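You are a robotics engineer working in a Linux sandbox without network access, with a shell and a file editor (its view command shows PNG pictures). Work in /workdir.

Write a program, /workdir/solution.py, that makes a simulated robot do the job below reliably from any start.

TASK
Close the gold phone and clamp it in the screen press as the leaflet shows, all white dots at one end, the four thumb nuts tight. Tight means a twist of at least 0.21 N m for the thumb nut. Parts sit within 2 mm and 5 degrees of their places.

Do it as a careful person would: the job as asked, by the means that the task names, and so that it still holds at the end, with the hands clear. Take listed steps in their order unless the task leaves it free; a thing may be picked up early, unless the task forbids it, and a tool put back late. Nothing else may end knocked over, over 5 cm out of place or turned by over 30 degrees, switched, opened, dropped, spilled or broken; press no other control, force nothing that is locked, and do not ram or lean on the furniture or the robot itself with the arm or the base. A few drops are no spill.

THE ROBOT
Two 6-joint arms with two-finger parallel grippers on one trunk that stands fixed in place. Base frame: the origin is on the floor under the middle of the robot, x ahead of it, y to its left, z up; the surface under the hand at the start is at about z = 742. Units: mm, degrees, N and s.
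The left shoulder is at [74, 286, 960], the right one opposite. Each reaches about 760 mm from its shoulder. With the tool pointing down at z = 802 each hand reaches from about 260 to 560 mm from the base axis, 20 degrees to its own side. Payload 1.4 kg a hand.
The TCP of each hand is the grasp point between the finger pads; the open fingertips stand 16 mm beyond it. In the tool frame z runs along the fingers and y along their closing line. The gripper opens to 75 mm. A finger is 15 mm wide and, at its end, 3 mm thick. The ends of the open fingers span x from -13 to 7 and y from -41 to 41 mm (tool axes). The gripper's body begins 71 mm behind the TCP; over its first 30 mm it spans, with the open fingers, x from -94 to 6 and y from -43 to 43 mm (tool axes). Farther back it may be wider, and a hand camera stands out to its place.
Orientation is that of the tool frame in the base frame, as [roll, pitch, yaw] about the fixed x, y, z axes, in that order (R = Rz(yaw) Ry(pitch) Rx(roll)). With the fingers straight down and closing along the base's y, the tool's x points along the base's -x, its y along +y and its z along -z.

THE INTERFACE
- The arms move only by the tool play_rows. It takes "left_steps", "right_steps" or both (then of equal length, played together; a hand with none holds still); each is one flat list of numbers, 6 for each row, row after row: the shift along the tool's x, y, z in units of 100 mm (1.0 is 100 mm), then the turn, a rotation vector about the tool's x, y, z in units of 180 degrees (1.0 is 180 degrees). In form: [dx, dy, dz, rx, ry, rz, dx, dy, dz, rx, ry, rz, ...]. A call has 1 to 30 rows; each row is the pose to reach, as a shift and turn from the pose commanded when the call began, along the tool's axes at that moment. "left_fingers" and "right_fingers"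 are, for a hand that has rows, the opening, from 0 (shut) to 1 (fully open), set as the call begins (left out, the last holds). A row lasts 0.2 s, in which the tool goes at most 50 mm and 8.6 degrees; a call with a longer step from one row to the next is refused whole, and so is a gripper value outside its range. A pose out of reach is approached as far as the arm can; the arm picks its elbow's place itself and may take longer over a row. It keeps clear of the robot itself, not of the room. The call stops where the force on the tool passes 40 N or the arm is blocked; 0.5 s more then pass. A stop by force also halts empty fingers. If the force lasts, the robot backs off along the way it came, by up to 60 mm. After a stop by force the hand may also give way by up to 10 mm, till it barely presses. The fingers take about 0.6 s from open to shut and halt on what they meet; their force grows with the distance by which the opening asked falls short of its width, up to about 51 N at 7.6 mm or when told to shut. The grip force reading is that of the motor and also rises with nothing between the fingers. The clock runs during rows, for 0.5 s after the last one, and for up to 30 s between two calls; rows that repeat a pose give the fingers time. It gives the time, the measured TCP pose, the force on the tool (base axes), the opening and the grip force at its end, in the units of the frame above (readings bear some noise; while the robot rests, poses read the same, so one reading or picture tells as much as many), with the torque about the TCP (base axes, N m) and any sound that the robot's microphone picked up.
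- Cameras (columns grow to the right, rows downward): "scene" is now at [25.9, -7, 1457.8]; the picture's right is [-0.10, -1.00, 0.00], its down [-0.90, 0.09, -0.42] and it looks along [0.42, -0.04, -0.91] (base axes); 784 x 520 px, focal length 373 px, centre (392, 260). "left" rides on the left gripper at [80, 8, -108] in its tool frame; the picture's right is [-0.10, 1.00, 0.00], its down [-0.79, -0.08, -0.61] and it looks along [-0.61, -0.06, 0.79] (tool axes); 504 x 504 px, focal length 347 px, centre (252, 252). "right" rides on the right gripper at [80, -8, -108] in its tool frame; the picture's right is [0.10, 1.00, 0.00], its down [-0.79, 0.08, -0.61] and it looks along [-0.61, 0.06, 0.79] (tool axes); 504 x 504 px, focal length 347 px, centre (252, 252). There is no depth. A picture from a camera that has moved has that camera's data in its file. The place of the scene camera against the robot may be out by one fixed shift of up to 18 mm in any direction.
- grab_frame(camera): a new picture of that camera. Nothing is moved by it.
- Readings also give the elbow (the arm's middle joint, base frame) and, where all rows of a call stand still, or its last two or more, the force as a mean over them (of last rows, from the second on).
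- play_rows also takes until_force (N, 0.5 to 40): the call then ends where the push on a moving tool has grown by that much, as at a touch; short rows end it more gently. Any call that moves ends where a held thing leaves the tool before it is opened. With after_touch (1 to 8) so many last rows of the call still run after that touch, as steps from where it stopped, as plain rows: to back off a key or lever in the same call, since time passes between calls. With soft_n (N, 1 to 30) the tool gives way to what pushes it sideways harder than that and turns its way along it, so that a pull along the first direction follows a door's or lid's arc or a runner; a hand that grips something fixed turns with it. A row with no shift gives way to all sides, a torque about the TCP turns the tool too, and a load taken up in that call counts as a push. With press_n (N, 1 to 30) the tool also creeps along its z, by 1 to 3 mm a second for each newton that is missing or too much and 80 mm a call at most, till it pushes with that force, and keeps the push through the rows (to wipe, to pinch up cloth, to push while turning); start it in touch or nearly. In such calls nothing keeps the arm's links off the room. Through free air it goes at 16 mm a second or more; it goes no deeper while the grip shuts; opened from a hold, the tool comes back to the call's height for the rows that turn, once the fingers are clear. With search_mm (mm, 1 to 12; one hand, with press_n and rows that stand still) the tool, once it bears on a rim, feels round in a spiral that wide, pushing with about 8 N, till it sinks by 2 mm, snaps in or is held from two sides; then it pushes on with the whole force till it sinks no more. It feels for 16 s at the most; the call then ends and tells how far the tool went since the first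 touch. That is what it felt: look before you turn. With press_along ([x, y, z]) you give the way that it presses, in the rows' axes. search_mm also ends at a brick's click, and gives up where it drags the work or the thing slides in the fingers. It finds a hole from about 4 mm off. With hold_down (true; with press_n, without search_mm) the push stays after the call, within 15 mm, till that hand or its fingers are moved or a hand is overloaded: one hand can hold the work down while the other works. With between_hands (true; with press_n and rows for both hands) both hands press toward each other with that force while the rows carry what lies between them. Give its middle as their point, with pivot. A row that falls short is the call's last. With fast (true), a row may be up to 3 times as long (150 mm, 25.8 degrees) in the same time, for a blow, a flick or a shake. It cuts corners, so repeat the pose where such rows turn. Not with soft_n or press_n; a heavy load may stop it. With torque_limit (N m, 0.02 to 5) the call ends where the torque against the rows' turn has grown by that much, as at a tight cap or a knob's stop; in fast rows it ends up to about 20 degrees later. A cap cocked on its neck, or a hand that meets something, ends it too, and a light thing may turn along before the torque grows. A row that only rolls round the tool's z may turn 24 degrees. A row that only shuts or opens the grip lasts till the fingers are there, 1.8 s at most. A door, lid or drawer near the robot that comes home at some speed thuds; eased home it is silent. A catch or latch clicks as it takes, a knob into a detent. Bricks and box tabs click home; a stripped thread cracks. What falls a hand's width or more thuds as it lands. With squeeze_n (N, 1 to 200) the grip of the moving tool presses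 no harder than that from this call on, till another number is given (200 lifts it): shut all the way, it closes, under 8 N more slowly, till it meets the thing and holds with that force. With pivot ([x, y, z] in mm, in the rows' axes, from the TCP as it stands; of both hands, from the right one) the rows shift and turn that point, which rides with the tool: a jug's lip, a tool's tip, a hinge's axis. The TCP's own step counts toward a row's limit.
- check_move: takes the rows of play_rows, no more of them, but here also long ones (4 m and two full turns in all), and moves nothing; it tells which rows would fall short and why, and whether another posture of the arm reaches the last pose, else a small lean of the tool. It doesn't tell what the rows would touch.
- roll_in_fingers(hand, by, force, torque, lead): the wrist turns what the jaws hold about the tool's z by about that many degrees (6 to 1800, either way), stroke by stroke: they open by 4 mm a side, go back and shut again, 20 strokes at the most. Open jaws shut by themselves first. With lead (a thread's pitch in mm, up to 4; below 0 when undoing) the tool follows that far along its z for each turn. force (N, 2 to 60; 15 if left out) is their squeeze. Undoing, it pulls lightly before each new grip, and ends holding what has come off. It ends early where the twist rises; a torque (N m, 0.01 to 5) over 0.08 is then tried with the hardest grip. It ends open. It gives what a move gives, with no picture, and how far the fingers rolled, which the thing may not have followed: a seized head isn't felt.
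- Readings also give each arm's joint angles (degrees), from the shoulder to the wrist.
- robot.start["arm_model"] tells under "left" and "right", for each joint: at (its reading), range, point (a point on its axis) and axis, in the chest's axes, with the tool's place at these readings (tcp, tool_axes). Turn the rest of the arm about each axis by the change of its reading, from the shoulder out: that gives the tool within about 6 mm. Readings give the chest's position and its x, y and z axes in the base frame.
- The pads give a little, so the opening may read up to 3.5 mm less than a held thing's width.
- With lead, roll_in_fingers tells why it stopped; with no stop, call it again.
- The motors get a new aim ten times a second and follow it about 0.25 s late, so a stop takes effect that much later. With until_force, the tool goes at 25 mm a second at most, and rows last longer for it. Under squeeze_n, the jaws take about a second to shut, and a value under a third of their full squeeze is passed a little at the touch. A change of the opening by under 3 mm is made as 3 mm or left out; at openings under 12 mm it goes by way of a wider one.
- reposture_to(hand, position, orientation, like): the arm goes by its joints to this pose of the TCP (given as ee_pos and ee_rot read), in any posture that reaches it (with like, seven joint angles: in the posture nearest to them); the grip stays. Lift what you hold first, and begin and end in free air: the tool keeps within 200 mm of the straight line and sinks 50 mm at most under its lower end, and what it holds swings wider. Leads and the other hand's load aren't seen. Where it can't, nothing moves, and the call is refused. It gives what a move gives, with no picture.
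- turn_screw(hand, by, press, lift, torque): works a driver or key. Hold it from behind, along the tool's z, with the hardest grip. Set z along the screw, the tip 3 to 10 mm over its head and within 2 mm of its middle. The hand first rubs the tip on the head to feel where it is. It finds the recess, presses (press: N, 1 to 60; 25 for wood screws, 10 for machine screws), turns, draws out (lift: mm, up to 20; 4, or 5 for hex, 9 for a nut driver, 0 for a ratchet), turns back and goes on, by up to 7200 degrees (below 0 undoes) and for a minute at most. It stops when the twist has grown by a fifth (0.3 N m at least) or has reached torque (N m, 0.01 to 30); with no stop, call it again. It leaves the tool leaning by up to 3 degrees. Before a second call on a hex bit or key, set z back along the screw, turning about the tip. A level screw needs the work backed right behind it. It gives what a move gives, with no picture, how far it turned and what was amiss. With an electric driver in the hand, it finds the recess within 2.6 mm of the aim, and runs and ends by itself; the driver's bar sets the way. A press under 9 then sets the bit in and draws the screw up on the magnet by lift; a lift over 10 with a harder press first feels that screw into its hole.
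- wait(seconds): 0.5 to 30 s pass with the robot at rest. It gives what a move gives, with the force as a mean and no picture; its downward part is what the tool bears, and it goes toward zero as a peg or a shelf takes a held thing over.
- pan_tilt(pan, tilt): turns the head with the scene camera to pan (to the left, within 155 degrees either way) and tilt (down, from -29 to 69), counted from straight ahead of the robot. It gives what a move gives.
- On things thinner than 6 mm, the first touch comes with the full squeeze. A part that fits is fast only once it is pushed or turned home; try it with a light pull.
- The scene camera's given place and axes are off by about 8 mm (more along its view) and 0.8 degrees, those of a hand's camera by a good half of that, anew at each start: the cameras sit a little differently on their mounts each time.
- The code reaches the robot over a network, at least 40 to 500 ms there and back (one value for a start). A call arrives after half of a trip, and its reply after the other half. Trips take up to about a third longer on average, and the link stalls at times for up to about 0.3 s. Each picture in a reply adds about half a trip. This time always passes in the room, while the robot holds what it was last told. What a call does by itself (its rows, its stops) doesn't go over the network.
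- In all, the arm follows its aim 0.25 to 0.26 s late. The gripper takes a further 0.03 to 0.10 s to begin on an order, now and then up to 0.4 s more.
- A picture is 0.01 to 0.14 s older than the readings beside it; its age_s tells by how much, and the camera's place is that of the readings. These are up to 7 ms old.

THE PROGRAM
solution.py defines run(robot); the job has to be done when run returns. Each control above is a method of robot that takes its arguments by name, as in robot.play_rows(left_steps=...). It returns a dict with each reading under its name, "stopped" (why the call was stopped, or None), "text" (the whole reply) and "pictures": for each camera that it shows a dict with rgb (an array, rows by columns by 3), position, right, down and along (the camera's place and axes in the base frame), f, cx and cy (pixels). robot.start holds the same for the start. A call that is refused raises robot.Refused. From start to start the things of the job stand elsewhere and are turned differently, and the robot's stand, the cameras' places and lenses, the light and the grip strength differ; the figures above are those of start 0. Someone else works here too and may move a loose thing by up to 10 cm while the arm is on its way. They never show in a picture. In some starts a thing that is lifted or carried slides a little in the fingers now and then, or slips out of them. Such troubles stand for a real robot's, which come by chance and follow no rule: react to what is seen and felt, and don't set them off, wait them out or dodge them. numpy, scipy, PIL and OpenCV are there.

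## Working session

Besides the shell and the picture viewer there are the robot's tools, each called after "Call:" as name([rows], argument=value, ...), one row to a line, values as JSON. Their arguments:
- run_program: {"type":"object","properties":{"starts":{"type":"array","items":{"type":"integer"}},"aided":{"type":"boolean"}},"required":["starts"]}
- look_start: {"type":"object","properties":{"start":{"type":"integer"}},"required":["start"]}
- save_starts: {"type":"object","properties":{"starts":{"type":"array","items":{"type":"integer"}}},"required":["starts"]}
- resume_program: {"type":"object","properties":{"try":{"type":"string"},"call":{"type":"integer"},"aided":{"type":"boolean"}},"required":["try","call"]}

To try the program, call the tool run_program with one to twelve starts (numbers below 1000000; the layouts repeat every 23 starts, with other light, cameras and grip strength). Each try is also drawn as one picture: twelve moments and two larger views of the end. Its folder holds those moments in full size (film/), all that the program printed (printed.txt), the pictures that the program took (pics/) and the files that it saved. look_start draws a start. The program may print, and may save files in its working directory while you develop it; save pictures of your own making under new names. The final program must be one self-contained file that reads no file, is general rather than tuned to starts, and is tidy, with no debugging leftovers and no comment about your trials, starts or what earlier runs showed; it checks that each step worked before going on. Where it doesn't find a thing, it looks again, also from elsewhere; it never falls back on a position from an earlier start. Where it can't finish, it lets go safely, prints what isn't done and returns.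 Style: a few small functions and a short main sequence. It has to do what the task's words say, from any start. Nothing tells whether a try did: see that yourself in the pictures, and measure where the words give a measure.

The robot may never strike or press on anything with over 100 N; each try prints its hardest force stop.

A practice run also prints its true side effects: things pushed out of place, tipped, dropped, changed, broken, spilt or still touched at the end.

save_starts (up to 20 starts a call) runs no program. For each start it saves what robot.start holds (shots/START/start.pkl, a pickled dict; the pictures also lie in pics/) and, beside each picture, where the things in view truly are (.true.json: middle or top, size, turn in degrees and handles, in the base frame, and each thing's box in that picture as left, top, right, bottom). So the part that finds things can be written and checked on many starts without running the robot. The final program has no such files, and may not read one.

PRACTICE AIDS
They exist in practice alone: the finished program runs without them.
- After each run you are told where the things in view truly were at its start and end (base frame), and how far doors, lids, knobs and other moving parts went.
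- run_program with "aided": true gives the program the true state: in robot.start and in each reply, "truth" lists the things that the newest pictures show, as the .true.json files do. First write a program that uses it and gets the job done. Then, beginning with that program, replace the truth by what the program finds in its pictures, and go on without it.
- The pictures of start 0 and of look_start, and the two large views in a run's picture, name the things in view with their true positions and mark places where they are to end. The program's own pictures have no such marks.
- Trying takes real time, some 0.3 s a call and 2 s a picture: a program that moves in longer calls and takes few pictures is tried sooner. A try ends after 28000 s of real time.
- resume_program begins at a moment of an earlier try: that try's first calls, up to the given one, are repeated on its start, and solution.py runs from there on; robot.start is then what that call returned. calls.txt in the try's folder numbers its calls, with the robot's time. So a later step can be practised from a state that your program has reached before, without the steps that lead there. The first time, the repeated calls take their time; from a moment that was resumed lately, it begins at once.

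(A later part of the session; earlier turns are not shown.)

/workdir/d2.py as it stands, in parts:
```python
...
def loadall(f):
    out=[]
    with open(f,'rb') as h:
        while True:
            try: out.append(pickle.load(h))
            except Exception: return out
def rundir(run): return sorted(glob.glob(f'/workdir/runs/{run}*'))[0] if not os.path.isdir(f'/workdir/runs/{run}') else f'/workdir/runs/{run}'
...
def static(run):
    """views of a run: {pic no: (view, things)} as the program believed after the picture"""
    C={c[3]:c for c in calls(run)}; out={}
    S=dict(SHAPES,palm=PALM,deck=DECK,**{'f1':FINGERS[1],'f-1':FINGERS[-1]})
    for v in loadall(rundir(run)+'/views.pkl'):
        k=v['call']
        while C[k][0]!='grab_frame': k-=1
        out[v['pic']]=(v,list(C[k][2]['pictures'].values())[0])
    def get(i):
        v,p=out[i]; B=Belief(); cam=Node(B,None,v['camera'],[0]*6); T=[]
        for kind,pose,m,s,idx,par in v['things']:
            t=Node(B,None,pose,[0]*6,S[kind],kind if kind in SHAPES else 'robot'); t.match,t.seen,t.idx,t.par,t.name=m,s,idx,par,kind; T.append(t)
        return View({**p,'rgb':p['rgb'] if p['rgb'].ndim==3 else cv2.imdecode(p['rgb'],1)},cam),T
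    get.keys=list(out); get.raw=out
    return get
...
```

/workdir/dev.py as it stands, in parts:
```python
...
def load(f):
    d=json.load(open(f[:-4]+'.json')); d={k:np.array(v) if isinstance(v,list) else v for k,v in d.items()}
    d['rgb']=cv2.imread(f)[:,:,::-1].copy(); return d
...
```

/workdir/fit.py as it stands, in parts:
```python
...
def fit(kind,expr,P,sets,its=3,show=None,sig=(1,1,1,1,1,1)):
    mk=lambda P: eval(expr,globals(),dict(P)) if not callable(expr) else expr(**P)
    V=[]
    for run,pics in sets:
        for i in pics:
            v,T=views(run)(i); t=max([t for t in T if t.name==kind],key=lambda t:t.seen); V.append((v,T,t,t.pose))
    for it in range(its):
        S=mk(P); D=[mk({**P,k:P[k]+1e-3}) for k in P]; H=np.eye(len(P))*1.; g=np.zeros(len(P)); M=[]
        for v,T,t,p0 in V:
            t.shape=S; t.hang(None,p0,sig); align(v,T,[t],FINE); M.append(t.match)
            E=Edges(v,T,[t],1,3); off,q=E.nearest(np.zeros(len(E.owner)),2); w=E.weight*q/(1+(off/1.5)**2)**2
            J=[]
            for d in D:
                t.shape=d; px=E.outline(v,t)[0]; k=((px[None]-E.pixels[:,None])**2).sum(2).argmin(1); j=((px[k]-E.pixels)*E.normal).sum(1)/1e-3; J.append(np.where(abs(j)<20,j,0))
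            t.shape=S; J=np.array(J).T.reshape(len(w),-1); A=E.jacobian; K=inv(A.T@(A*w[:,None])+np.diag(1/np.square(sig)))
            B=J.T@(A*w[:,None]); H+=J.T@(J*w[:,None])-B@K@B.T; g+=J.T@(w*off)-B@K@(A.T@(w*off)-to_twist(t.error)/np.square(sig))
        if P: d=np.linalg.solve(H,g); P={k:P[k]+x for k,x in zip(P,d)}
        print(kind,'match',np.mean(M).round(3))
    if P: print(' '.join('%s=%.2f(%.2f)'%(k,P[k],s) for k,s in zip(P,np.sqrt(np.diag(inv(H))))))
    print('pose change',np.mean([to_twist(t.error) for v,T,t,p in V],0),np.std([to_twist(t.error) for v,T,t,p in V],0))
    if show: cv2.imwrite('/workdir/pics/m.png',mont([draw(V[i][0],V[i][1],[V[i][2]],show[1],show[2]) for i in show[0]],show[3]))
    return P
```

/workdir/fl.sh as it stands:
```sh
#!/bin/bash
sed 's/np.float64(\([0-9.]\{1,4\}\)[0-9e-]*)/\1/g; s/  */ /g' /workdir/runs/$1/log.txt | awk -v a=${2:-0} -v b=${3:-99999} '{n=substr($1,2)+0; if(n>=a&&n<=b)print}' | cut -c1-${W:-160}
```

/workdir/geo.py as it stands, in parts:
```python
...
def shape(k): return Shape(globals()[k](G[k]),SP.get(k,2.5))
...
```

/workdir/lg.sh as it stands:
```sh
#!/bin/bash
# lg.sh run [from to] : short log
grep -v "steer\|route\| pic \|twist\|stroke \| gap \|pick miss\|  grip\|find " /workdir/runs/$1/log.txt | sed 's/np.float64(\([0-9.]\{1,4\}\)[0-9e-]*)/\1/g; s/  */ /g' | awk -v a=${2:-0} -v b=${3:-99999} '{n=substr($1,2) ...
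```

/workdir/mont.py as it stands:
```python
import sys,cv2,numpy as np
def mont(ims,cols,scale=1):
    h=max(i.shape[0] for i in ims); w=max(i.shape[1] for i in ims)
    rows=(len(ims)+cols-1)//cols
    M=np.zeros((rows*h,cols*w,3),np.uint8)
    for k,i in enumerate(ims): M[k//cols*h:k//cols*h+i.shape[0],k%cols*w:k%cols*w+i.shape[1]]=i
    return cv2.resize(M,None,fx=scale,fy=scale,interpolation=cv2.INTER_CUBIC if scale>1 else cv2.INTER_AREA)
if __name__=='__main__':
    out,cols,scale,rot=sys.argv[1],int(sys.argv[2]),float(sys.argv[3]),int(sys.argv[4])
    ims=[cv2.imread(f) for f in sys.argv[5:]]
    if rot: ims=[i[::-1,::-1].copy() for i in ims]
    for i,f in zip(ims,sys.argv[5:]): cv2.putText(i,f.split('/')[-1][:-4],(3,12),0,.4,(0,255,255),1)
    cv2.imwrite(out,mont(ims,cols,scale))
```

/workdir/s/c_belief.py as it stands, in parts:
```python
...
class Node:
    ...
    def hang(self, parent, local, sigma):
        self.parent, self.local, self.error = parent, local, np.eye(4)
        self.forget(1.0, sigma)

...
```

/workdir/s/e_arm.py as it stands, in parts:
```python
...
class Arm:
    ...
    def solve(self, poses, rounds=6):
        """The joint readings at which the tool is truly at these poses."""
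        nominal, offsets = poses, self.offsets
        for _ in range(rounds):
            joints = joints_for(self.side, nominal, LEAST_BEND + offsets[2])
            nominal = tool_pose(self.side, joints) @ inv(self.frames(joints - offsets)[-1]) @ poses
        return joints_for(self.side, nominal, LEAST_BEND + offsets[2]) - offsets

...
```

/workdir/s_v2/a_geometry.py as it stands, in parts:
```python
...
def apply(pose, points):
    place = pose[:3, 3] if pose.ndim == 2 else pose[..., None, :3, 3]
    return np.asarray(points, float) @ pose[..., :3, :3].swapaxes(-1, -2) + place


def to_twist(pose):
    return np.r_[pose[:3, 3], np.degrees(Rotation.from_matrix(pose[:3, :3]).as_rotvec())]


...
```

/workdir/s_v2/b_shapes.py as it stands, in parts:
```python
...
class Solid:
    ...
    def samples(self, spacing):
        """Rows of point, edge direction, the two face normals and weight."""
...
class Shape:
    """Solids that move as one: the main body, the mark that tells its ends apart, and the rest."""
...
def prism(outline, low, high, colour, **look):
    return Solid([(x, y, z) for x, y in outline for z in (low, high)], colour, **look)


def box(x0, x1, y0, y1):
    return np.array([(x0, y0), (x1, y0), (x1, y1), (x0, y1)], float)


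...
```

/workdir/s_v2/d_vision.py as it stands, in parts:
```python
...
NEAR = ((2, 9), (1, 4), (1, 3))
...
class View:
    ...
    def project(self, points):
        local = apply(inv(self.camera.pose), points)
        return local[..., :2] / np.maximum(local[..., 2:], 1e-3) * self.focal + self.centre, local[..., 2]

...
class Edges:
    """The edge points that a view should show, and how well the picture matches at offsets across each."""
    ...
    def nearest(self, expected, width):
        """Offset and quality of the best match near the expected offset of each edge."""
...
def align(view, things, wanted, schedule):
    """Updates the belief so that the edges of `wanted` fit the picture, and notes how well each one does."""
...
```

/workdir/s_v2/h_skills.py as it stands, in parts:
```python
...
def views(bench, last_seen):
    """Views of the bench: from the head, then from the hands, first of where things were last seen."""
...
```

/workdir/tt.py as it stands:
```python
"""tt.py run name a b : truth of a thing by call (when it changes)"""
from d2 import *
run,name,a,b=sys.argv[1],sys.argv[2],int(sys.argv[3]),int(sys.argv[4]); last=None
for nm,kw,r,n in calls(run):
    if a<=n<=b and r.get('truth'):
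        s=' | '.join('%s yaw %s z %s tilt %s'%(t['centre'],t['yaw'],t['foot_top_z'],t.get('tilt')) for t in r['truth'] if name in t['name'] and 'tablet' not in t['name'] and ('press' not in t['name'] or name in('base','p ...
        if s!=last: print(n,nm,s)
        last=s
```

```bash
cd /workdir; for k in 0 2 3 4 5 6 7 11; do echo "== $k"; grep "TROUBLE\|STOPPED\|TEXT\|REVERSED" runs/027_start$k/log.txt | cut -c1-90 | head -14; done; ./lg.sh 027_start0 190 300 | grep -v misfit | head -30
```

```text
== 0
[133 263s] TROUBLE the board is not where it was
[287 540s] TROUBLE the pad is not where it was
[317 613s] TROUBLE the pad is not where it was
[349 689s] TROUBLE the pad is not where it was
[427 870s] TEXT right hand out of reach, approached as far as the arm can: row 14 (row 14:
[427 870s] TROUBLE the right arm was stopped: out of reach
== 2
[463 764s] TROUBLE the nut is not where it was
== 3
[164 278s] STOPPED stopped in row 4 (right hand): the held thing left the tool; the comman
[164 278s] TROUBLE the right arm was stopped: stopped in row 4 (right hand): the held thin
[274 432s] TROUBLE the battery does not go down
[372 562s] TROUBLE the battery does not go down
[476 701s] TROUBLE the battery does not go down
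[548 795s] TROUBLE the battery does not go down
[625 897s] TROUBLE the battery does not go down
[712 1012s] TROUBLE the battery does not go down
[795 1121s] TROUBLE the battery does not go down
[883 1236s] TROUBLE the battery does not go down
== 4
[41 84s] STOPPED stopped in row 12 (left hand): the held thing left the tool; the commande
[41 84s] TROUBLE the left arm was stopped: stopped in row 12 (left hand): the held thing l
[110 180s] TROUBLE the phone is not where it was
[475 705s] TROUBLE the battery does not go down
== 5
[129 199s] TROUBLE the board is not where it was
[139 221s] TROUBLE the board is not where it was
[146 238s] TROUBLE the board is not where it was
[225 374s] TROUBLE the board is not where it was
[232 390s] TROUBLE the board is not where it was
== 6
[165 353s] STOPPED stopped in row 3 (left hand): the held thing left the tool; the command
[165 353s] TROUBLE the left arm was stopped: stopped in row 3 (left hand): the held thing 
[182 388s] STOPPED stopped in row 3 (left hand): the held thing left the tool; the command
[182 388s] TROUBLE the left arm was stopped: stopped in row 3 (left hand): the held thing 
[202 430s] STOPPED stopped in row 7 (left hand): the held thing left the tool; the command
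[202 430s] TROUBLE the left arm was stopped: stopped in row 7 (left hand): the held thing 
[220 471s] STOPPED stopped in row 21 (left hand): the held thing left the tool; the comman
[220 471s] TROUBLE the left arm was stopped: stopped in row 21 (left hand): the held thing
[251 545s] TROUBLE the board was not gripped
[275 604s] TROUBLE the board is not where it was
[306 679s] TROUBLE the board was not gripped
== 7
[65 112s] TROUBLE the phone is not where it was
== 11
[67 120s] TROUBLE the phone is not where it was
[288 430s] TROUBLE the battery does not go down
[383 567s] STOPPED stopped in row 4 (left hand): the held thing left the tool; the command
[383 567s] TROUBLE the left arm was stopped: stopped in row 4 (left hand): the held thing 
[1086 1627s] TEXT left hand out of reach, approached as far as the arm can: row 1 (row 1: 
[1086 1627s] TROUBLE the left arm was stopped: out of reach
[197 371s] held [-0.7 -0.07 -0.52 -0.24 -0.73 -0.25] 0.95
[203 385s] second look [0.89, 0.60] [0.90, 0.64]
[205 389s] plan battery left direct off -9 az 180 lean 8 0.01 0.08 0.10 [-46. 54. 61. 56. -0. -6.] [-31. 56. 52. 65. 4. 29.]
[215 410s] held [-0.86 0.13 0.12 0.04 0.17 -0.14] 0.72
[232 436s] MARK battery
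[232 436s] plan screen right via off -24 az 180 lean 32 0.71 0.04 2.76 [ 16. 68. 36. 44. -16. -22.] [ 44. 25. 122. -3. -1. 2.]
[243 460s] held [ 0.18 -0.25 2. -0.39 0.07 0.31] 0.83
[254 480s] plan screen left direct off -2 az 180 lean 8 0.01 0.04 0.06 [-48. 50. 70. 60. -8. -98.] [-31. 53. 57. 63. 4. 30.]
[268 506s] held [-0.16 0.03 -0.21 -0.01 0.47 -0. ] 0.91
[284 532s] MARK screen
[284 532s] plan pad left via off 36 az 180 lean 16 0.43 0.04 2.41 [-55. 48. 79. 67. 3. -15.] [-61. 49. 77. 68. -4. 8.]
[287 540s] TROUBLE the pad is not where it was
[287 540s] MARK trouble
[294 553s] push pad left 30.56 30.30 [-72.29 14.2 -2. ] [31.49 45.1 -0. ] 3.81 35.00 [-40. 28. 135. -19. -2. 81.] -0.01
[294 553s] push pad right 29.46 27.40 [33.33 46.17 -2. ] [ 51.65 -36.07 -0. ] -5.77 35.00 [52. 72. 30. 38. 1. 6.] 0.00
```

```bash
cd /workdir && ./fl.sh 027_start0 284 320 | grep -v "steer" | cut -c1-170 | head -32; cat sv.py
```

```text
[284 532s] pic 70 mat:0.99/6 robot:0.93/48 robot:0.80/48 base:0.90/166 pad:0.09/48 scree:0.95/107 phone:0.45/29
[284 532s] misfit screen [0.27 0.04 0.08 0.03 0.12 0.05] 0.95
[284 532s] MARK screen
[284 532s] plan pad left via off 36 az 180 lean 16 0.43 0.04 2.41 [-55. 48. 79. 67. 3. -15.] [-61. 49. 77. 68. -4. 8.]
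[285 536s] route 3.00 0.00 -1.53 [-1.53 21.41]
[287 540s] pic 71 robot:1.00/30 robot:1.00/8 plate:1.00/26 nut:0.99/76
[287 540s] find pad [274.93 25.35 742.02] -2.93 0.04 48.90 0.02
[287 540s] find pad [273.41 34.46 742.02] -14.93 0.00 44.80 0.01
[287 540s] find pad [268.48 29.44 751.21] -2.93 0.07 64.13 0.02
[287 540s] find pad [267.03 38.11 751.68] -14.93 0.05 62.69 0.01
[287 540s] TROUBLE the pad is not where it was
[287 540s] MARK trouble
[290 546s] route 15.00 0.70 24.46 [24.46 65.76]
[294 553s] pic 72 mat:0.73/24 base:0.93/172 plate:1.00/146 pad:0.95/24 pad:1.00/32 scree:0.99/52 phone:0.95/35 nut:1.00/36 nut:1.00/35 nut:1.00/40 nut:1.00/35
[294 553s] find pad [504.59 35.44 742. ] 25.15 0.99 9.22 0.59
[294 553s] find pad [454.14 151.48 742. ] 25.15 1.00 25.45 0.58
[294 553s] find pad [437.32 106.07 742. ] -62.85 1.00 4.63 0.52
[294 553s] find pad [478.76 34.5 788.75] 25.15 0.56 77.26 0.59
[294 553s] find pad [431.12 144.05 788.8 ] 25.15 0.61 62.12 0.58
[294 553s] find pad [416.9 101.55 781.45] -62.85 0.65 90.14 0.52
[294 553s] pic 72 mat:0.73/24 base:0.93/172 plate:1.00/146 pad:0.95/24 pad:1.00/25 scree:0.99/52 phone:0.95/35 nut:1.00/36 nut:1.00/35 nut:1.00/40 nut:1.00/35
[294 553s] push pad left 30.56 30.30 [-72.29 14.2 -2. ] [31.49 45.1 -0. ] 3.81 35.00 [-40. 28. 135. -19. -2. 81.] -0.01
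[294 553s] push pad right 29.46 27.40 [33.33 46.17 -2. ] [ 51.65 -36.07 -0. ] -5.77 35.00 [52. 72. 30. 38. 1. 6.] 0.00
[295 561s] route 10.00 1.90 52.11 [87.69 52.11]
[297 565s] pic 73 mat:0.77/12 robot:0.82/53 robot:0.59/40 base:0.95/218 plate:0.99/127 pad:0.02/9 scree:1.00/102 phone:0.52/55
[297 565s] find pad [453.93 157.5 742. ] 23.08 0.99 22.22 0.42
[297 565s] find pad [502.49 142.32 742. ] -64.92 1.00 31.00 0.39
[297 565s] find pad [504.01 142.32 742. ] 111.08 1.00 41.83 0.37
[297 565s] find pad [427.14 131.51 786.48] 23.08 0.02 143.84 0.42
[297 565s] find pad [473.73 124.68 772.87] -64.92 0.48 126.38 0.49
[297 565s] find pad [475. 124.68 784.78] 111.08 0.00 148.73 0.37
[297 565s] route 3.00 0.00 5.20 [53.13 5.2 ]
"""sv.py run cols scale [crop=x0,x1,y0,y1] [raw] pics..."""
from d2 import *
run,cols,scale=sys.argv[1],int(sys.argv[2]),float(sys.argv[3]); a=sys.argv[4:]; crop=None; raw=False
if a[0].startswith('crop='): crop=[int(x) for x in a.pop(0)[5:].split(',')]
if a[0]=='raw': raw=True; a.pop(0)
g=static(run); ims=[]
for i in map(int,a):
    if i not in g.keys: continue
    v,T=g(i)
    if raw:
        im=cv2.resize(v.rgb[:,:,::-1].astype(np.uint8),None,fx=scale,fy=scale,interpolation=cv2.INTER_CUBIC)
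        if crop: im=im[int(crop[2]*scale):int(crop[3]*scale),int(crop[0]*scale):int(crop[1]*scale)].copy()
    else: im=draw(v,T,scale=scale,crop=crop)
    cv2.putText(im,str(i),(4,16),0,.6,(0,255,255),2); ims.append(im)
cv2.imwrite('/workdir/pics/m.png',mont(ims,cols))
```

```bash
cd /workdir && python3 sv.py 027_start0 2 1 71 72 2>&1 | tail -3
```

```text
(no output)
```

View /workdir/pics/m.png

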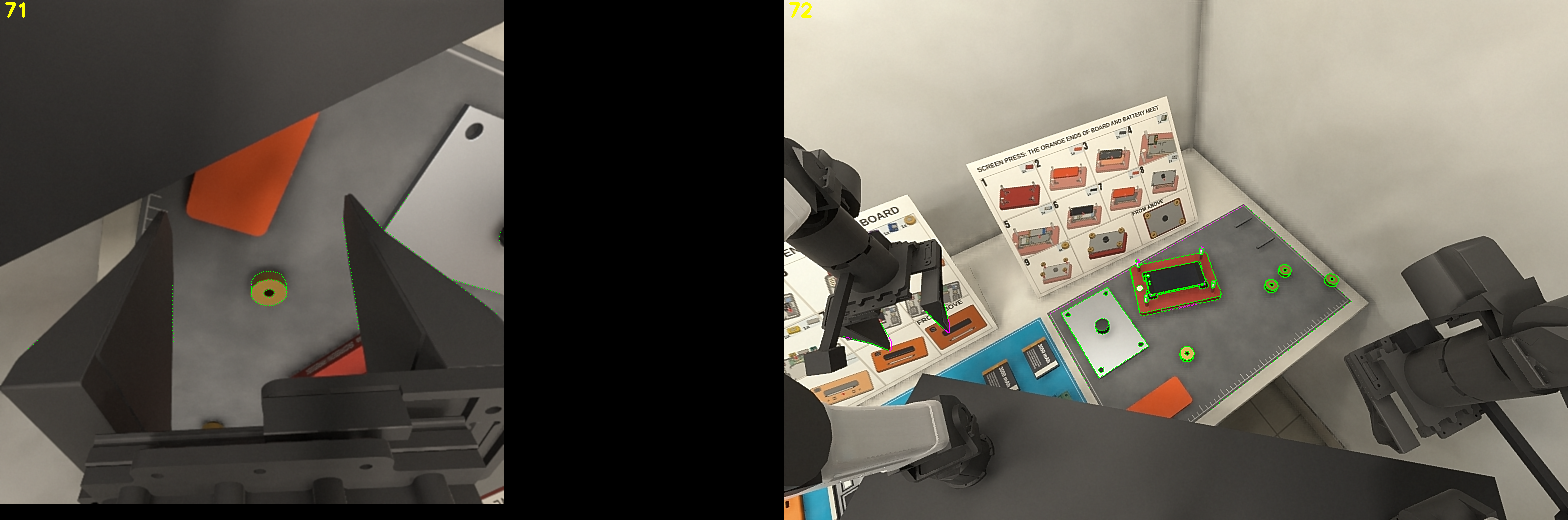

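```bash
cd /workdir && ./lg.sh 027_start3 140 380 | cut -c1-140 | head -40; python3 tt.py 027_start3 battery 195 280 2>&1 | tail -22
```

```text
[149 251s] misfit board [0.26 0.34 0.27 0.22 0.41 0.25] 0.78
[152 255s] misfit board [ 0.04 0.08 0.39 -0.22 0.51 0.01] 0.90
[152 255s] MARK board
[152 255s] plan battery right via off 18 az -0 lean 16 0.25 0.38 2.46 [ 22. 68. 35. 61. -5. -16.] [ 49. 58. 53. 63. -15. -68.]
[163 276s] held [ 0.11 0. 1.05 0.41 -0.66 -0.02] 0.95
[164 278s] STOPPED stopped in row 4 (right hand): the held thing left the tool; the commanded pose is now the measured one
[164 278s] TROUBLE the right arm was stopped: stopped in row 4 (right hand): the held thing left the tool; the commanded pose is now the mea
[164 278s] MARK trouble
[171 288s] plan battery right via off 18 az -0 lean 16 0.22 0.38 2.37 [ 22. 65. 41. 58. -4. -15.] [ 49. 58. 54. 62. -15. -69.]
[181 305s] held [-0.86 -0.04 1.88 -0.03 -0.87 -0.12] 0.96
[193 323s] plan battery left direct off -11 az 180 lean 16 0.01 0.38 0.48 [-34. 33. 102. 29. 9. 27.] [-7. 57. 50. 58. 11. 38.]
[207 347s] held [-0.02 0.11 -0.33 0.13 0.54 -0.4 ] 0.70
[210 353s] second look [0.56, 0.91] [0.68, 0.92]
[227 375s] misfit battery [ 1.72 1.51 3.7 -0.83 -0.17 0.14] 0.67
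[242 393s] second look [0.61, 0.87] [0.71, 0.87]
[242 393s] misfit battery [ 2.81 0.97 3.39 -0.88 -1.75 0.11] 0.72
[258 413s] misfit battery [ 1.81 1.37 3.41 -1.23 -0.36 -0.07] 0.68
[274 432s] second look [0.58, 0.85] [0.66, 0.83]
[274 432s] misfit battery [ 0.2 2.42 2.63 -0.4 -0.58 0.31] 0.59
[274 432s] TROUBLE the battery does not go down
[274 432s] MARK trouble
[288 454s] plan battery left direct off -11 az 180 lean 16 0.04 0.38 0.47 [-22. 53. 65. 45. -0. -4.] [-7. 58. 50. 58. 11. 38.]
[302 474s] held [-1.25 0.08 -0.18 0.24 0.87 -0.15] 0.74
[305 480s] second look [0.56, 0.90] [0.68, 0.90]
[323 503s] misfit battery [ 1.78 1.71 3.59 -0.92 -0.86 0.26] 0.65
[339 522s] second look [0.55, 0.90] [0.71, 0.90]
[339 522s] misfit battery [ 2.93 1.8 2.67 -0.53 -2.63 0.25] 0.72
[355 542s] misfit battery [ 2.33 -0.02 4.22 -1.48 0.27 -0.44] 0.73
[372 562s] second look [0.59, 0.89] [0.73, 0.89]
[372 562s] misfit battery [ 1.48 2.89 2.43 -0.44 -2.27 0.1 ] 0.73
[372 562s] TROUBLE the battery does not go down
[372 562s] MARK trouble
250 play_rows [575.0, 225.0, 770.0] yaw -45.0 z [767.0, 773.0] tilt 2
251 play_rows [577.0, 224.0, 773.0] yaw -45.0 z [770.0, 776.0] tilt 2
252 play_rows [575.0, 224.0, 771.0] yaw -45.0 z [767.0, 774.0] tilt 3
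253 play_rows [578.0, 224.0, 770.0] yaw -45.0 z [767.0, 774.0] tilt 2
254 play_rows [577.0, 224.0, 770.0] yaw -45.0 z [766.0, 774.0] tilt 2
255 play_rows [577.0, 224.0, 770.0] yaw -45.0 z [766.0, 773.0] tilt 2
260 play_rows [577.0, 224.0, 769.0] yaw -45.0 z [766.0, 773.0] tilt 2
261 play_rows [577.0, 224.0, 776.0] yaw -45.0 z [772.0, 779.0] tilt 2
262 play_rows [574.0, 224.0, 772.0] yaw -45.0 z [768.0, 776.0] tilt 3
263 play_rows [576.0, 224.0, 770.0] yaw -45.0 z [766.0, 774.0] tilt 2
264 play_rows [575.0, 225.0, 770.0] yaw -45.0 z [766.0, 774.0] tilt 3
266 play_rows [577.0, 224.0, 770.0] yaw -45.0 z [766.0, 774.0] tilt 3
268 play_rows [578.0, 224.0, 769.0] yaw -44.0 z [766.0, 771.0] tilt 1
269 play_rows [576.0, 226.0, 769.0] yaw -44.0 z [766.0, 772.0] tilt 2
270 play_rows [577.0, 226.0, 769.0] yaw -44.0 z [766.0, 773.0] tilt 2
271 play_rows [577.0, 226.0, 770.0] yaw -44.0 z [766.0, 773.0] tilt 2
272 play_rows [577.0, 226.0, 769.0] yaw -44.0 z [766.0, 773.0] tilt 2
273 play_rows [577.0, 226.0, 769.0] yaw -44.0 z [766.0, 771.0] tilt 1
276 play_rows [577.0, 226.0, 798.0] yaw -44.0 z [796.0, 801.0] tilt 0
277 play_rows [519.0, 120.0, 777.0] yaw -15.0 z [771.0, 783.0] tilt 6
279 play_rows [521.0, 120.0, 751.0] yaw -15.0 z [745.0, 757.0] tilt 6
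280 play_rows [518.0, 119.0, 748.0] yaw -15.0 z [742.0, 754.0] tilt 6
```

```bash
cd /workdir && ./fl.sh 027_start3 207 228 | cut -c1-150; python3 tt.py 027_start3 battery 206 228 2>&1 | tail -22; P=$(./fl.sh 027_start3 208 228 | grep " pic " | awk '{print $4}'); python3 sv.py 027_start3 3 2 crop=110,400,110,400 $P 2>&1 | tail -3
```

```text
[207 347s] pic 52 robot:0.28/34 robot:0.91/38 pad:1.00/27 batte:0.70/139
[207 347s] held [-0.02 0.11 -0.33 0.13 0.54 -0.4 ] 0.70
[208 349s] route 6.00 0.00 0.85 [36.82 0.85]
[210 353s] pic 53 robot:0.72/35 robot:0.86/34 base:0.92/113 scree:0.64/18 phone:0.95/224 batte:0.57/143 nut:0.95/12 nut:0.78/19 nut:0.82/19 board:0.91
[210 353s] pic 53 robot:0.73/35 robot:0.88/32 base:0.92/114 scree:0.63/18 phone:0.95/223 batte:0.69/144 nut:0.95/12 nut:0.77/19 nut:0.82/18 board:0.91
[210 353s] second look [0.56, 0.91] [0.68, 0.92]
[211 356s] steer [-3.74 -0.35 -1.39 0.08 0.86 -0.09]
[212 357s] steer [-0.04 -0.82 0.51 0.32 -0.11 -0.05]
[213 357s] pic 54 robot:0.55/31 robot:0.83/28 base:0.84/133 phone:0.85/238 batte:0.69/144 board:0.90/168
[213 357s] steer [-0.29 -2.45 -1.14 0.28 -0.18 -0.11]
[214 359s] steer [-3.11 -0.88 -0.88 0.29 0.38 -0.12]
[215 361s] steer [-1.23 0.39 -0.04 0.34 -0.11 -0.01]
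[216 362s] steer [-1.51 -1.08 -0.53 0.28 -0.04 -0.14]
[217 363s] steer [-1.23 -0. -0.73 0.27 -0.04 -0.04]
[218 365s] steer [-1.12 -0.39 -0.73 0.34 -0.11 -0.01]
[219 366s] steer [-0.41 -0.78 -0.46 0.33 -0.39 -0.06]
[220 367s] steer [-0.41 -0.98 -0.17 0.34 -0.39 -0.06]
[221 368s] steer [-1.69 -0.78 -5.44 0.27 -0.18 -0.11]
[222 370s] steer [-1.5 -0.18 -4.45 0.27 -0.18 -0.01]
[223 371s] steer [-1.9 -0.28 -4.26 0.26 -0.31 -0.09]
[224 372s] steer [-1.69 -0.19 -4. 0.32 -0.66 -0.11]
[225 374s] steer [-2.48 -0.28 -4.19 0.46 -0.66 -0.09]
[227 375s] pic 55 robot:0.56/31 robot:0.84/27 base:0.87/120 phone:0.84/250 batte:0.67/146 board:0.91/161
[227 375s] misfit battery [ 1.72 1.51 3.7 -0.83 -0.17 0.14] 0.67
[227 375s] steer [-2.41 -0.1 1.82 0.72 -0.45 -0.14]
[228 375s] pic 56 robot:0.57/30 robot:0.85/27 base:0.89/119 phone:0.85/249 batte:0.72/146 board:0.92/154
[228 375s] steer [-2.37 -0.11 -0.2 0.92 -0.25 -0.19]
206 play_rows [368.0, 83.0, 744.0] yaw -64.0 z [742.0, 746.0] tilt 0
208 play_rows [368.0, 83.0, 774.0] yaw -64.0 z [772.0, 776.0] tilt 0
209 play_rows [574.0, 227.0, 802.0] yaw -44.0 z [800.0, 805.0] tilt 1
211 play_rows [579.0, 227.0, 773.0] yaw -44.0 z [770.0, 776.0] tilt 2
212 play_rows [575.0, 227.0, 771.0] yaw -44.0 z [767.0, 774.0] tilt 2
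214 play_rows [578.0, 226.0, 770.0] yaw -44.0 z [767.0, 774.0] tilt 2
215 play_rows [576.0, 225.0, 770.0] yaw -44.0 z [766.0, 773.0] tilt 2
219 play_rows [575.0, 225.0, 770.0] yaw -44.0 z [766.0, 773.0] tilt 2
221 play_rows [576.0, 225.0, 771.0] yaw -44.0 z [767.0, 774.0] tilt 2
222 play_rows [576.0, 225.0, 770.0] yaw -44.0 z [766.0, 773.0] tilt 2
225 play_rows [577.0, 224.0, 770.0] yaw -44.0 z [766.0, 773.0] tilt 2
226 play_rows [577.0, 224.0, 770.0] yaw -45.0 z [766.0, 773.0] tilt 2
227 grab_frame [577.0, 224.0, 770.0] yaw -44.0 z [766.0, 773.0] tilt 2
```

View /workdir/pics/m.png

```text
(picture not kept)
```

```bash
cd /workdir && cat > zoom.py <<'E'
"""zoom.py kind size cols run:pic ... : raw + overlay close-ups round a part"""
from d2 import *
kind,size,cols=sys.argv[1],int(sys.argv[2]),int(sys.argv[3]); ims=[]; G={}
for a in sys.argv[4:]:
    run,i=a.split(':'); G.setdefault(run,None); G[run]=G[run] or static(run); v,T=G[run](int(i))
    t=max([t for t in T if t.name==kind],key=lambda t:t.seen)
    p=v.project(apply(t.pose,np.vstack([s.corners for s in t.shape.solids])))[0]; c=(p.min(0)+p.max(0))/2; r=np.ptp(p,axis=0).max()/2+12; s=size/(2*r)
    M=np.array([[s,0,size/2-s*c[0]],[0,s,size/2-s*c[1]]])
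    im=cv2.warpAffine(v.rgb[:,:,::-1].astype(np.uint8),M,(size,size),flags=cv2.INTER_CUBIC); im=(255*(im/max(100,np.percentile(im,99.5))).clip(0,1)**.7).astype(np.uint8)
    E=Edges(v,T,[t],1,3)
    if len(E.owner):
        off,q=E.nearest(np.zeros(len(E.owner)),1)
        for pp,o,qq in zip(E.pixels@M[:,:2].T+M[:,2],off,q): cv2.circle(im,(int(round(pp[0])),int(round(pp[1]))),1,(0,255,0) if abs(o)<1.3 and qq>.5 else (255,0,255),-1)
    cv2.putText(im,a+' %.2f'%t.match,(4,16),0,.5,(0,255,255),1); ims.append(im)
cv2.imwrite('/workdir/pics/m.png',mont(ims,cols))
E
for r in 027_start3 027_start4 027_start11 027_start0; do echo $r $(grep " pic .*batte:[0-9.]*/1[0-9][0-9]" runs/$r/log.txt | sed 's/.*pic \([0-9]*\).*batte:\([0-9.]*\).*/\1=\2/' | uniq | head -14); done; python3 zoom.py battery 560 3 027_start3:50 027_start3:51 027_start3:52 027_start3:54 027_start3:47 027_start3:48 2>&1 | tail -3
```

```text
027_start3 3=0.95 4=0.94 32=0.91 41=1.00 42=1.00 43=0.95 45=1.00 46=1.00 47=0.96 48=0.86 49=0.96 50=0.79 51=0.77 52=0.70
027_start4 3=0.91 30=0.87 51=0.85 52=0.72 53=0.64 53=0.72 54=0.75 55=0.74 56=0.79 57=0.78 58=0.72 59=0.69 60=0.70 61=0.71
027_start11 2=0.77 3=0.76 4=0.98 5=0.72 10=0.76 11=0.63 13=0.76 23=0.68 25=0.78 28=0.80 35=0.66 36=0.66 37=0.79 38=0.68
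027_start0 3=0.93 47=1.00 48=0.99 49=0.95 50=0.86 51=0.89 51=0.90 52=0.79 53=0.79 54=0.72 55=0.71 56=0.75 57=0.73 58=0.89
```

View /workdir/pics/m.png

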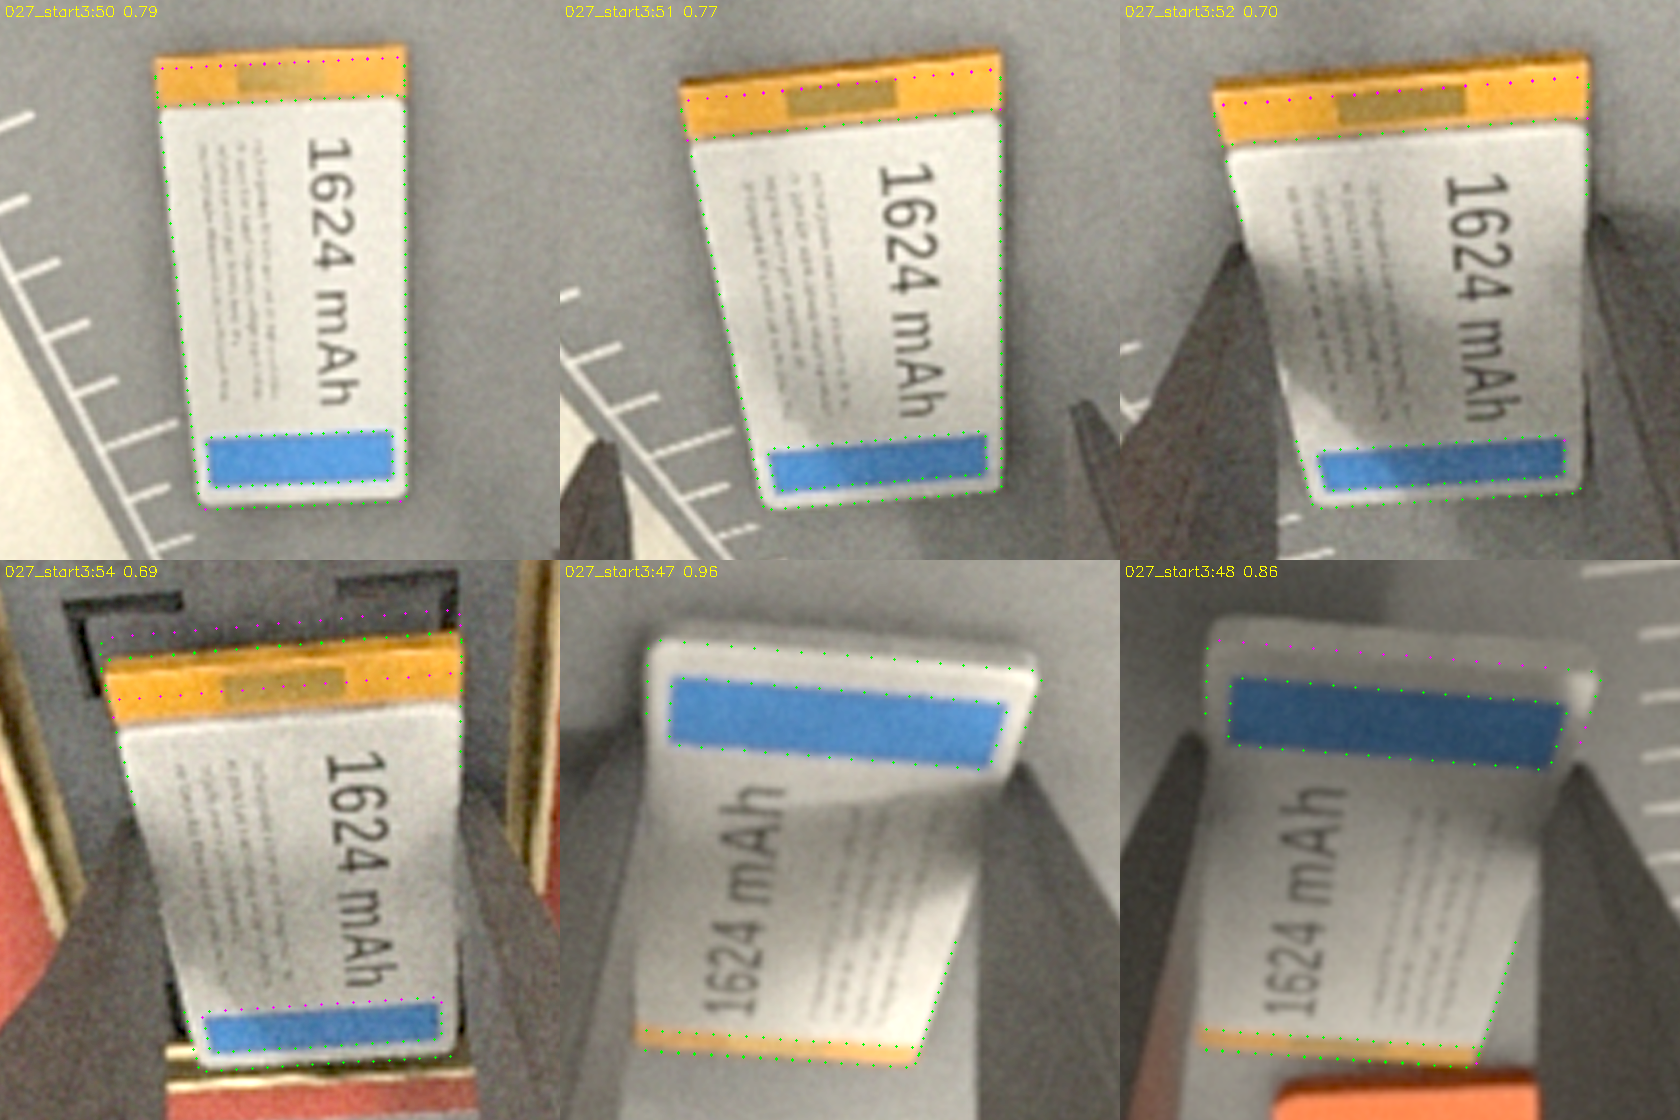

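```bash
cd /workdir
cat > refit.py <<'E'
"""bundle adjustment of shape parameters on logged views"""
from d2 import *
def gather(kind,runs,least=100,most=60,where=None):
    V=[]
    for run in runs:
        g=static(run); raw={v['pic']:v for v in loadall(rundir(run)+'/views.pkl')}; own=[]
        for i,v in raw.items():
            c=[t for t in v['things'] if t[0]==kind and t[3]>least and t[2]>.6 and (where is None or where(t))]
            if c: own.append((i,c[0][4]))
        for k in np.random.default_rng(0).permutation(len(own))[:most//len(runs)]:
            i,idx=own[k]; v,T=g(i)
            if v.size[0]==504: V.append((f'{run}:{i}',v,T,[t for t in T if t.idx==idx][0]))
    return V
class PE(Edges):
    def outline(self,view,thing):
        *a,J=Edges.outline(self,view,thing)
        pose,rows=inv(view.camera.pose)@thing.pose,thing.shape.samples; sight=inv(pose)[:3,3]-rows[:,:3]
        one,other=(sight*rows[:,6:9]).sum(1)>0,(sight*rows[:,9:12]).sum(1)>0
        m=(one!=other)|(one&((rows[:,6:9]*rows[:,9:12]).sum(1)<.5))
        return (*a,np.c_[J,np.einsum('nk,pnk->np',J[:,:3],thing.shape.D[:,m])])
def refit(make,P,V,rounds=4,sig={}):
    from scipy.spatial import cKDTree
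    N=list(P); P0=dict(P)
    for it in range(rounds):
        S=make(**P); D=[]
        for n in N:
            s=make(**{**P,n:P[n]+.002}).samples; d,k=cKDTree(s[:,:3]).query(S.samples[:,:3]); D.append((s[k,:3]-S.samples[:,:3])*(d<.01)[:,None]/.002)
        S.D=np.array(D); w0=np.array([1/sig.get(n,1.)**2 for n in N]); H=np.diag(w0); g=w0*np.array([P0[n]-P[n] for n in N]); M=[]; R=[]
        for name,v,T,t in V:
            t.shape=S; s0=np.array((2,2,.4,.4,.4,2) if t.par==0 else (2,2,1.5,2,2,2)); t.p0=getattr(t,'p0',t.pose); t.hang(None,t.p0,s0); align(v,T,[t],NEAR); M.append(t.match)
            E=PE(v,T,[t],1,3)
            if len(E.owner)<10: continue
            off,q=E.nearest(np.zeros(len(E.owner)),1.5); w=E.weight*q/(1+(off/1.2)**2)**2; J=E.jacobian; A=J.T@(J*w[:,None]); b=J.T@(w*off); R.append(np.sqrt(w@off**2/w.sum()))
            A[:6,:6]+=np.diag(1/s0**2)*10; b[:6]-=to_twist(t.error)/s0**2*10
            K=A[6:,:6]@inv(A[:6,:6]); H+=(A[6:,6:]-K@A[:6,6:])/10; g+=(b[6:]-K@b[:6])/10
        print('match mean %.3f low %s rms %.3f'%(np.mean(M),np.sort(M)[:4],np.mean(R)))
        d=np.linalg.solve(H,g); P={n:P[n]+x for n,x in zip(N,d)}
    print(' '.join('%s=%.2f(%.2f)'%(n,P[n],s) for n,s in zip(N,np.sqrt(np.diag(inv(H))))))
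    print('worst',[V[k][0] for k in np.argsort(M)[:6]])
    return P
def show(V,cols=3,size=520):
    ims=[]
    for a,v,T,t in V:
        p=v.project(apply(t.pose,np.vstack([s.corners for s in t.shape.solids])))[0].clip(0,504); c=(p.min(0)+p.max(0))/2; r=np.ptp(p,axis=0).max()/2+12; s=size/(2*r)
        M=np.array([[s,0,size/2-s*c[0]],[0,s,size/2-s*c[1]]])
        im=cv2.warpAffine(v.rgb[:,:,::-1].astype(np.uint8),M,(size,size),flags=cv2.INTER_CUBIC); im=(255*(im/max(100,np.percentile(im,99.5))).clip(0,1)**.7).astype(np.uint8)
        E=Edges(v,T,[t],1,3)
        if len(E.owner):
            off,q=E.nearest(np.zeros(len(E.owner)),1)
            for pp,o,qq in zip(E.pixels@M[:,:2].T+M[:,2],off,q): cv2.circle(im,(int(round(pp[0])),int(round(pp[1]))),1,(0,255,0) if abs(o)<1.3 and qq>.5 else (255,0,255),-1)
        cv2.putText(im,a+' %.2f'%t.match,(4,16),0,.5,(0,255,255),1); ims.append(im)
    cv2.imwrite('/workdir/pics/m.png',mont(ims,cols))
RUNS=['027_start%d'%k for k in (0,2,3,4,7,11)]
E
cat > r1.py <<'E'
from refit import *
V=gather('battery',RUNS,100,72)
def make(x0,x1,w,top,low,t0,tz0,tz1,tw,b0,b1,bw):
    return Shape(2, prism(box(x0, x1, -w, w), low, top, (175, 175, 178),shade=.8),
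                     prism(box(b0, b1, -bw, bw), top, top+.1, (60, 120, 205)),
                     prism(box(t0, x0, -tw, tw), tz0, tz1, (205, 135, 55),shade=.85))
P=refit(make,dict(x0=-28,x1=33.8,w=16.9,top=4,low=.7,t0=-34,tz0=.3,tz1=2,tw=17,b0=21,b1=29.7,bw=14.8),V,5,dict(t0=.05,tw=.1,top=.1))
show(sorted(V,key=lambda v:v[3].match)[:12:2])
E
time python3 r1.py 2>&1 | tail -8; python3 - <<'E'
import json
J=json.load(open('/workdir/shots/3/pics/000_scene.true.json')); J=J['things'] if isinstance(J,dict) else J
print({t['name']:t['size'] for t in J})
E
```

```text
match mean 0.950 low [0.8  0.85 0.85 0.87] rms 0.341
match mean 0.972 low [0.88 0.9  0.91 0.92] rms 0.268
match mean 0.974 low [0.88 0.9  0.91 0.92] rms 0.251
match mean 0.973 low [0.89 0.9  0.9  0.91] rms 0.245
match mean 0.979 low [0.9  0.9  0.92 0.92] rms 0.241
x0=-27.90(0.11) x1=33.44(0.16) w=16.86(0.04) top=4.02(0.09) low=1.71(0.34) t0=-34.00(0.05) tz0=0.97(0.20) tz1=2.83(0.16) tw=16.98(0.06) b0=21.62(0.14) b1=30.33(0.15) bw=14.90(0.09)
worst ['027_start7:24', '027_start4:79', '027_start11:51', '027_start11:36', '027_start7:33', '027_start4:51']
{'screen press base': [180.0, 122.0, 55.0], 'pressing pad': [124.0, 58.0, 5.0], 'open gold phone': [124.0, 58.0, 7.0], 'small logic board': [30.0, 36.0, 4.0], 'narrow silver battery': [68.0, 34.0, 4.0], 'small phone screen': [124.0, 58.0, 3.0], 'press plate': [168.0, 112.0, 28.0], 'thumb nut': [28.0, 28.0, 15.0], 'shield can': [30.0, 17.0, 5.0], 'tablet main board': [110.0, 30.0, 4.0], 'tablet battery': [48.0, 74.0, 6.0]}
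real	0m17.581s
user	0m30.151s
sys	0m0.839s
```

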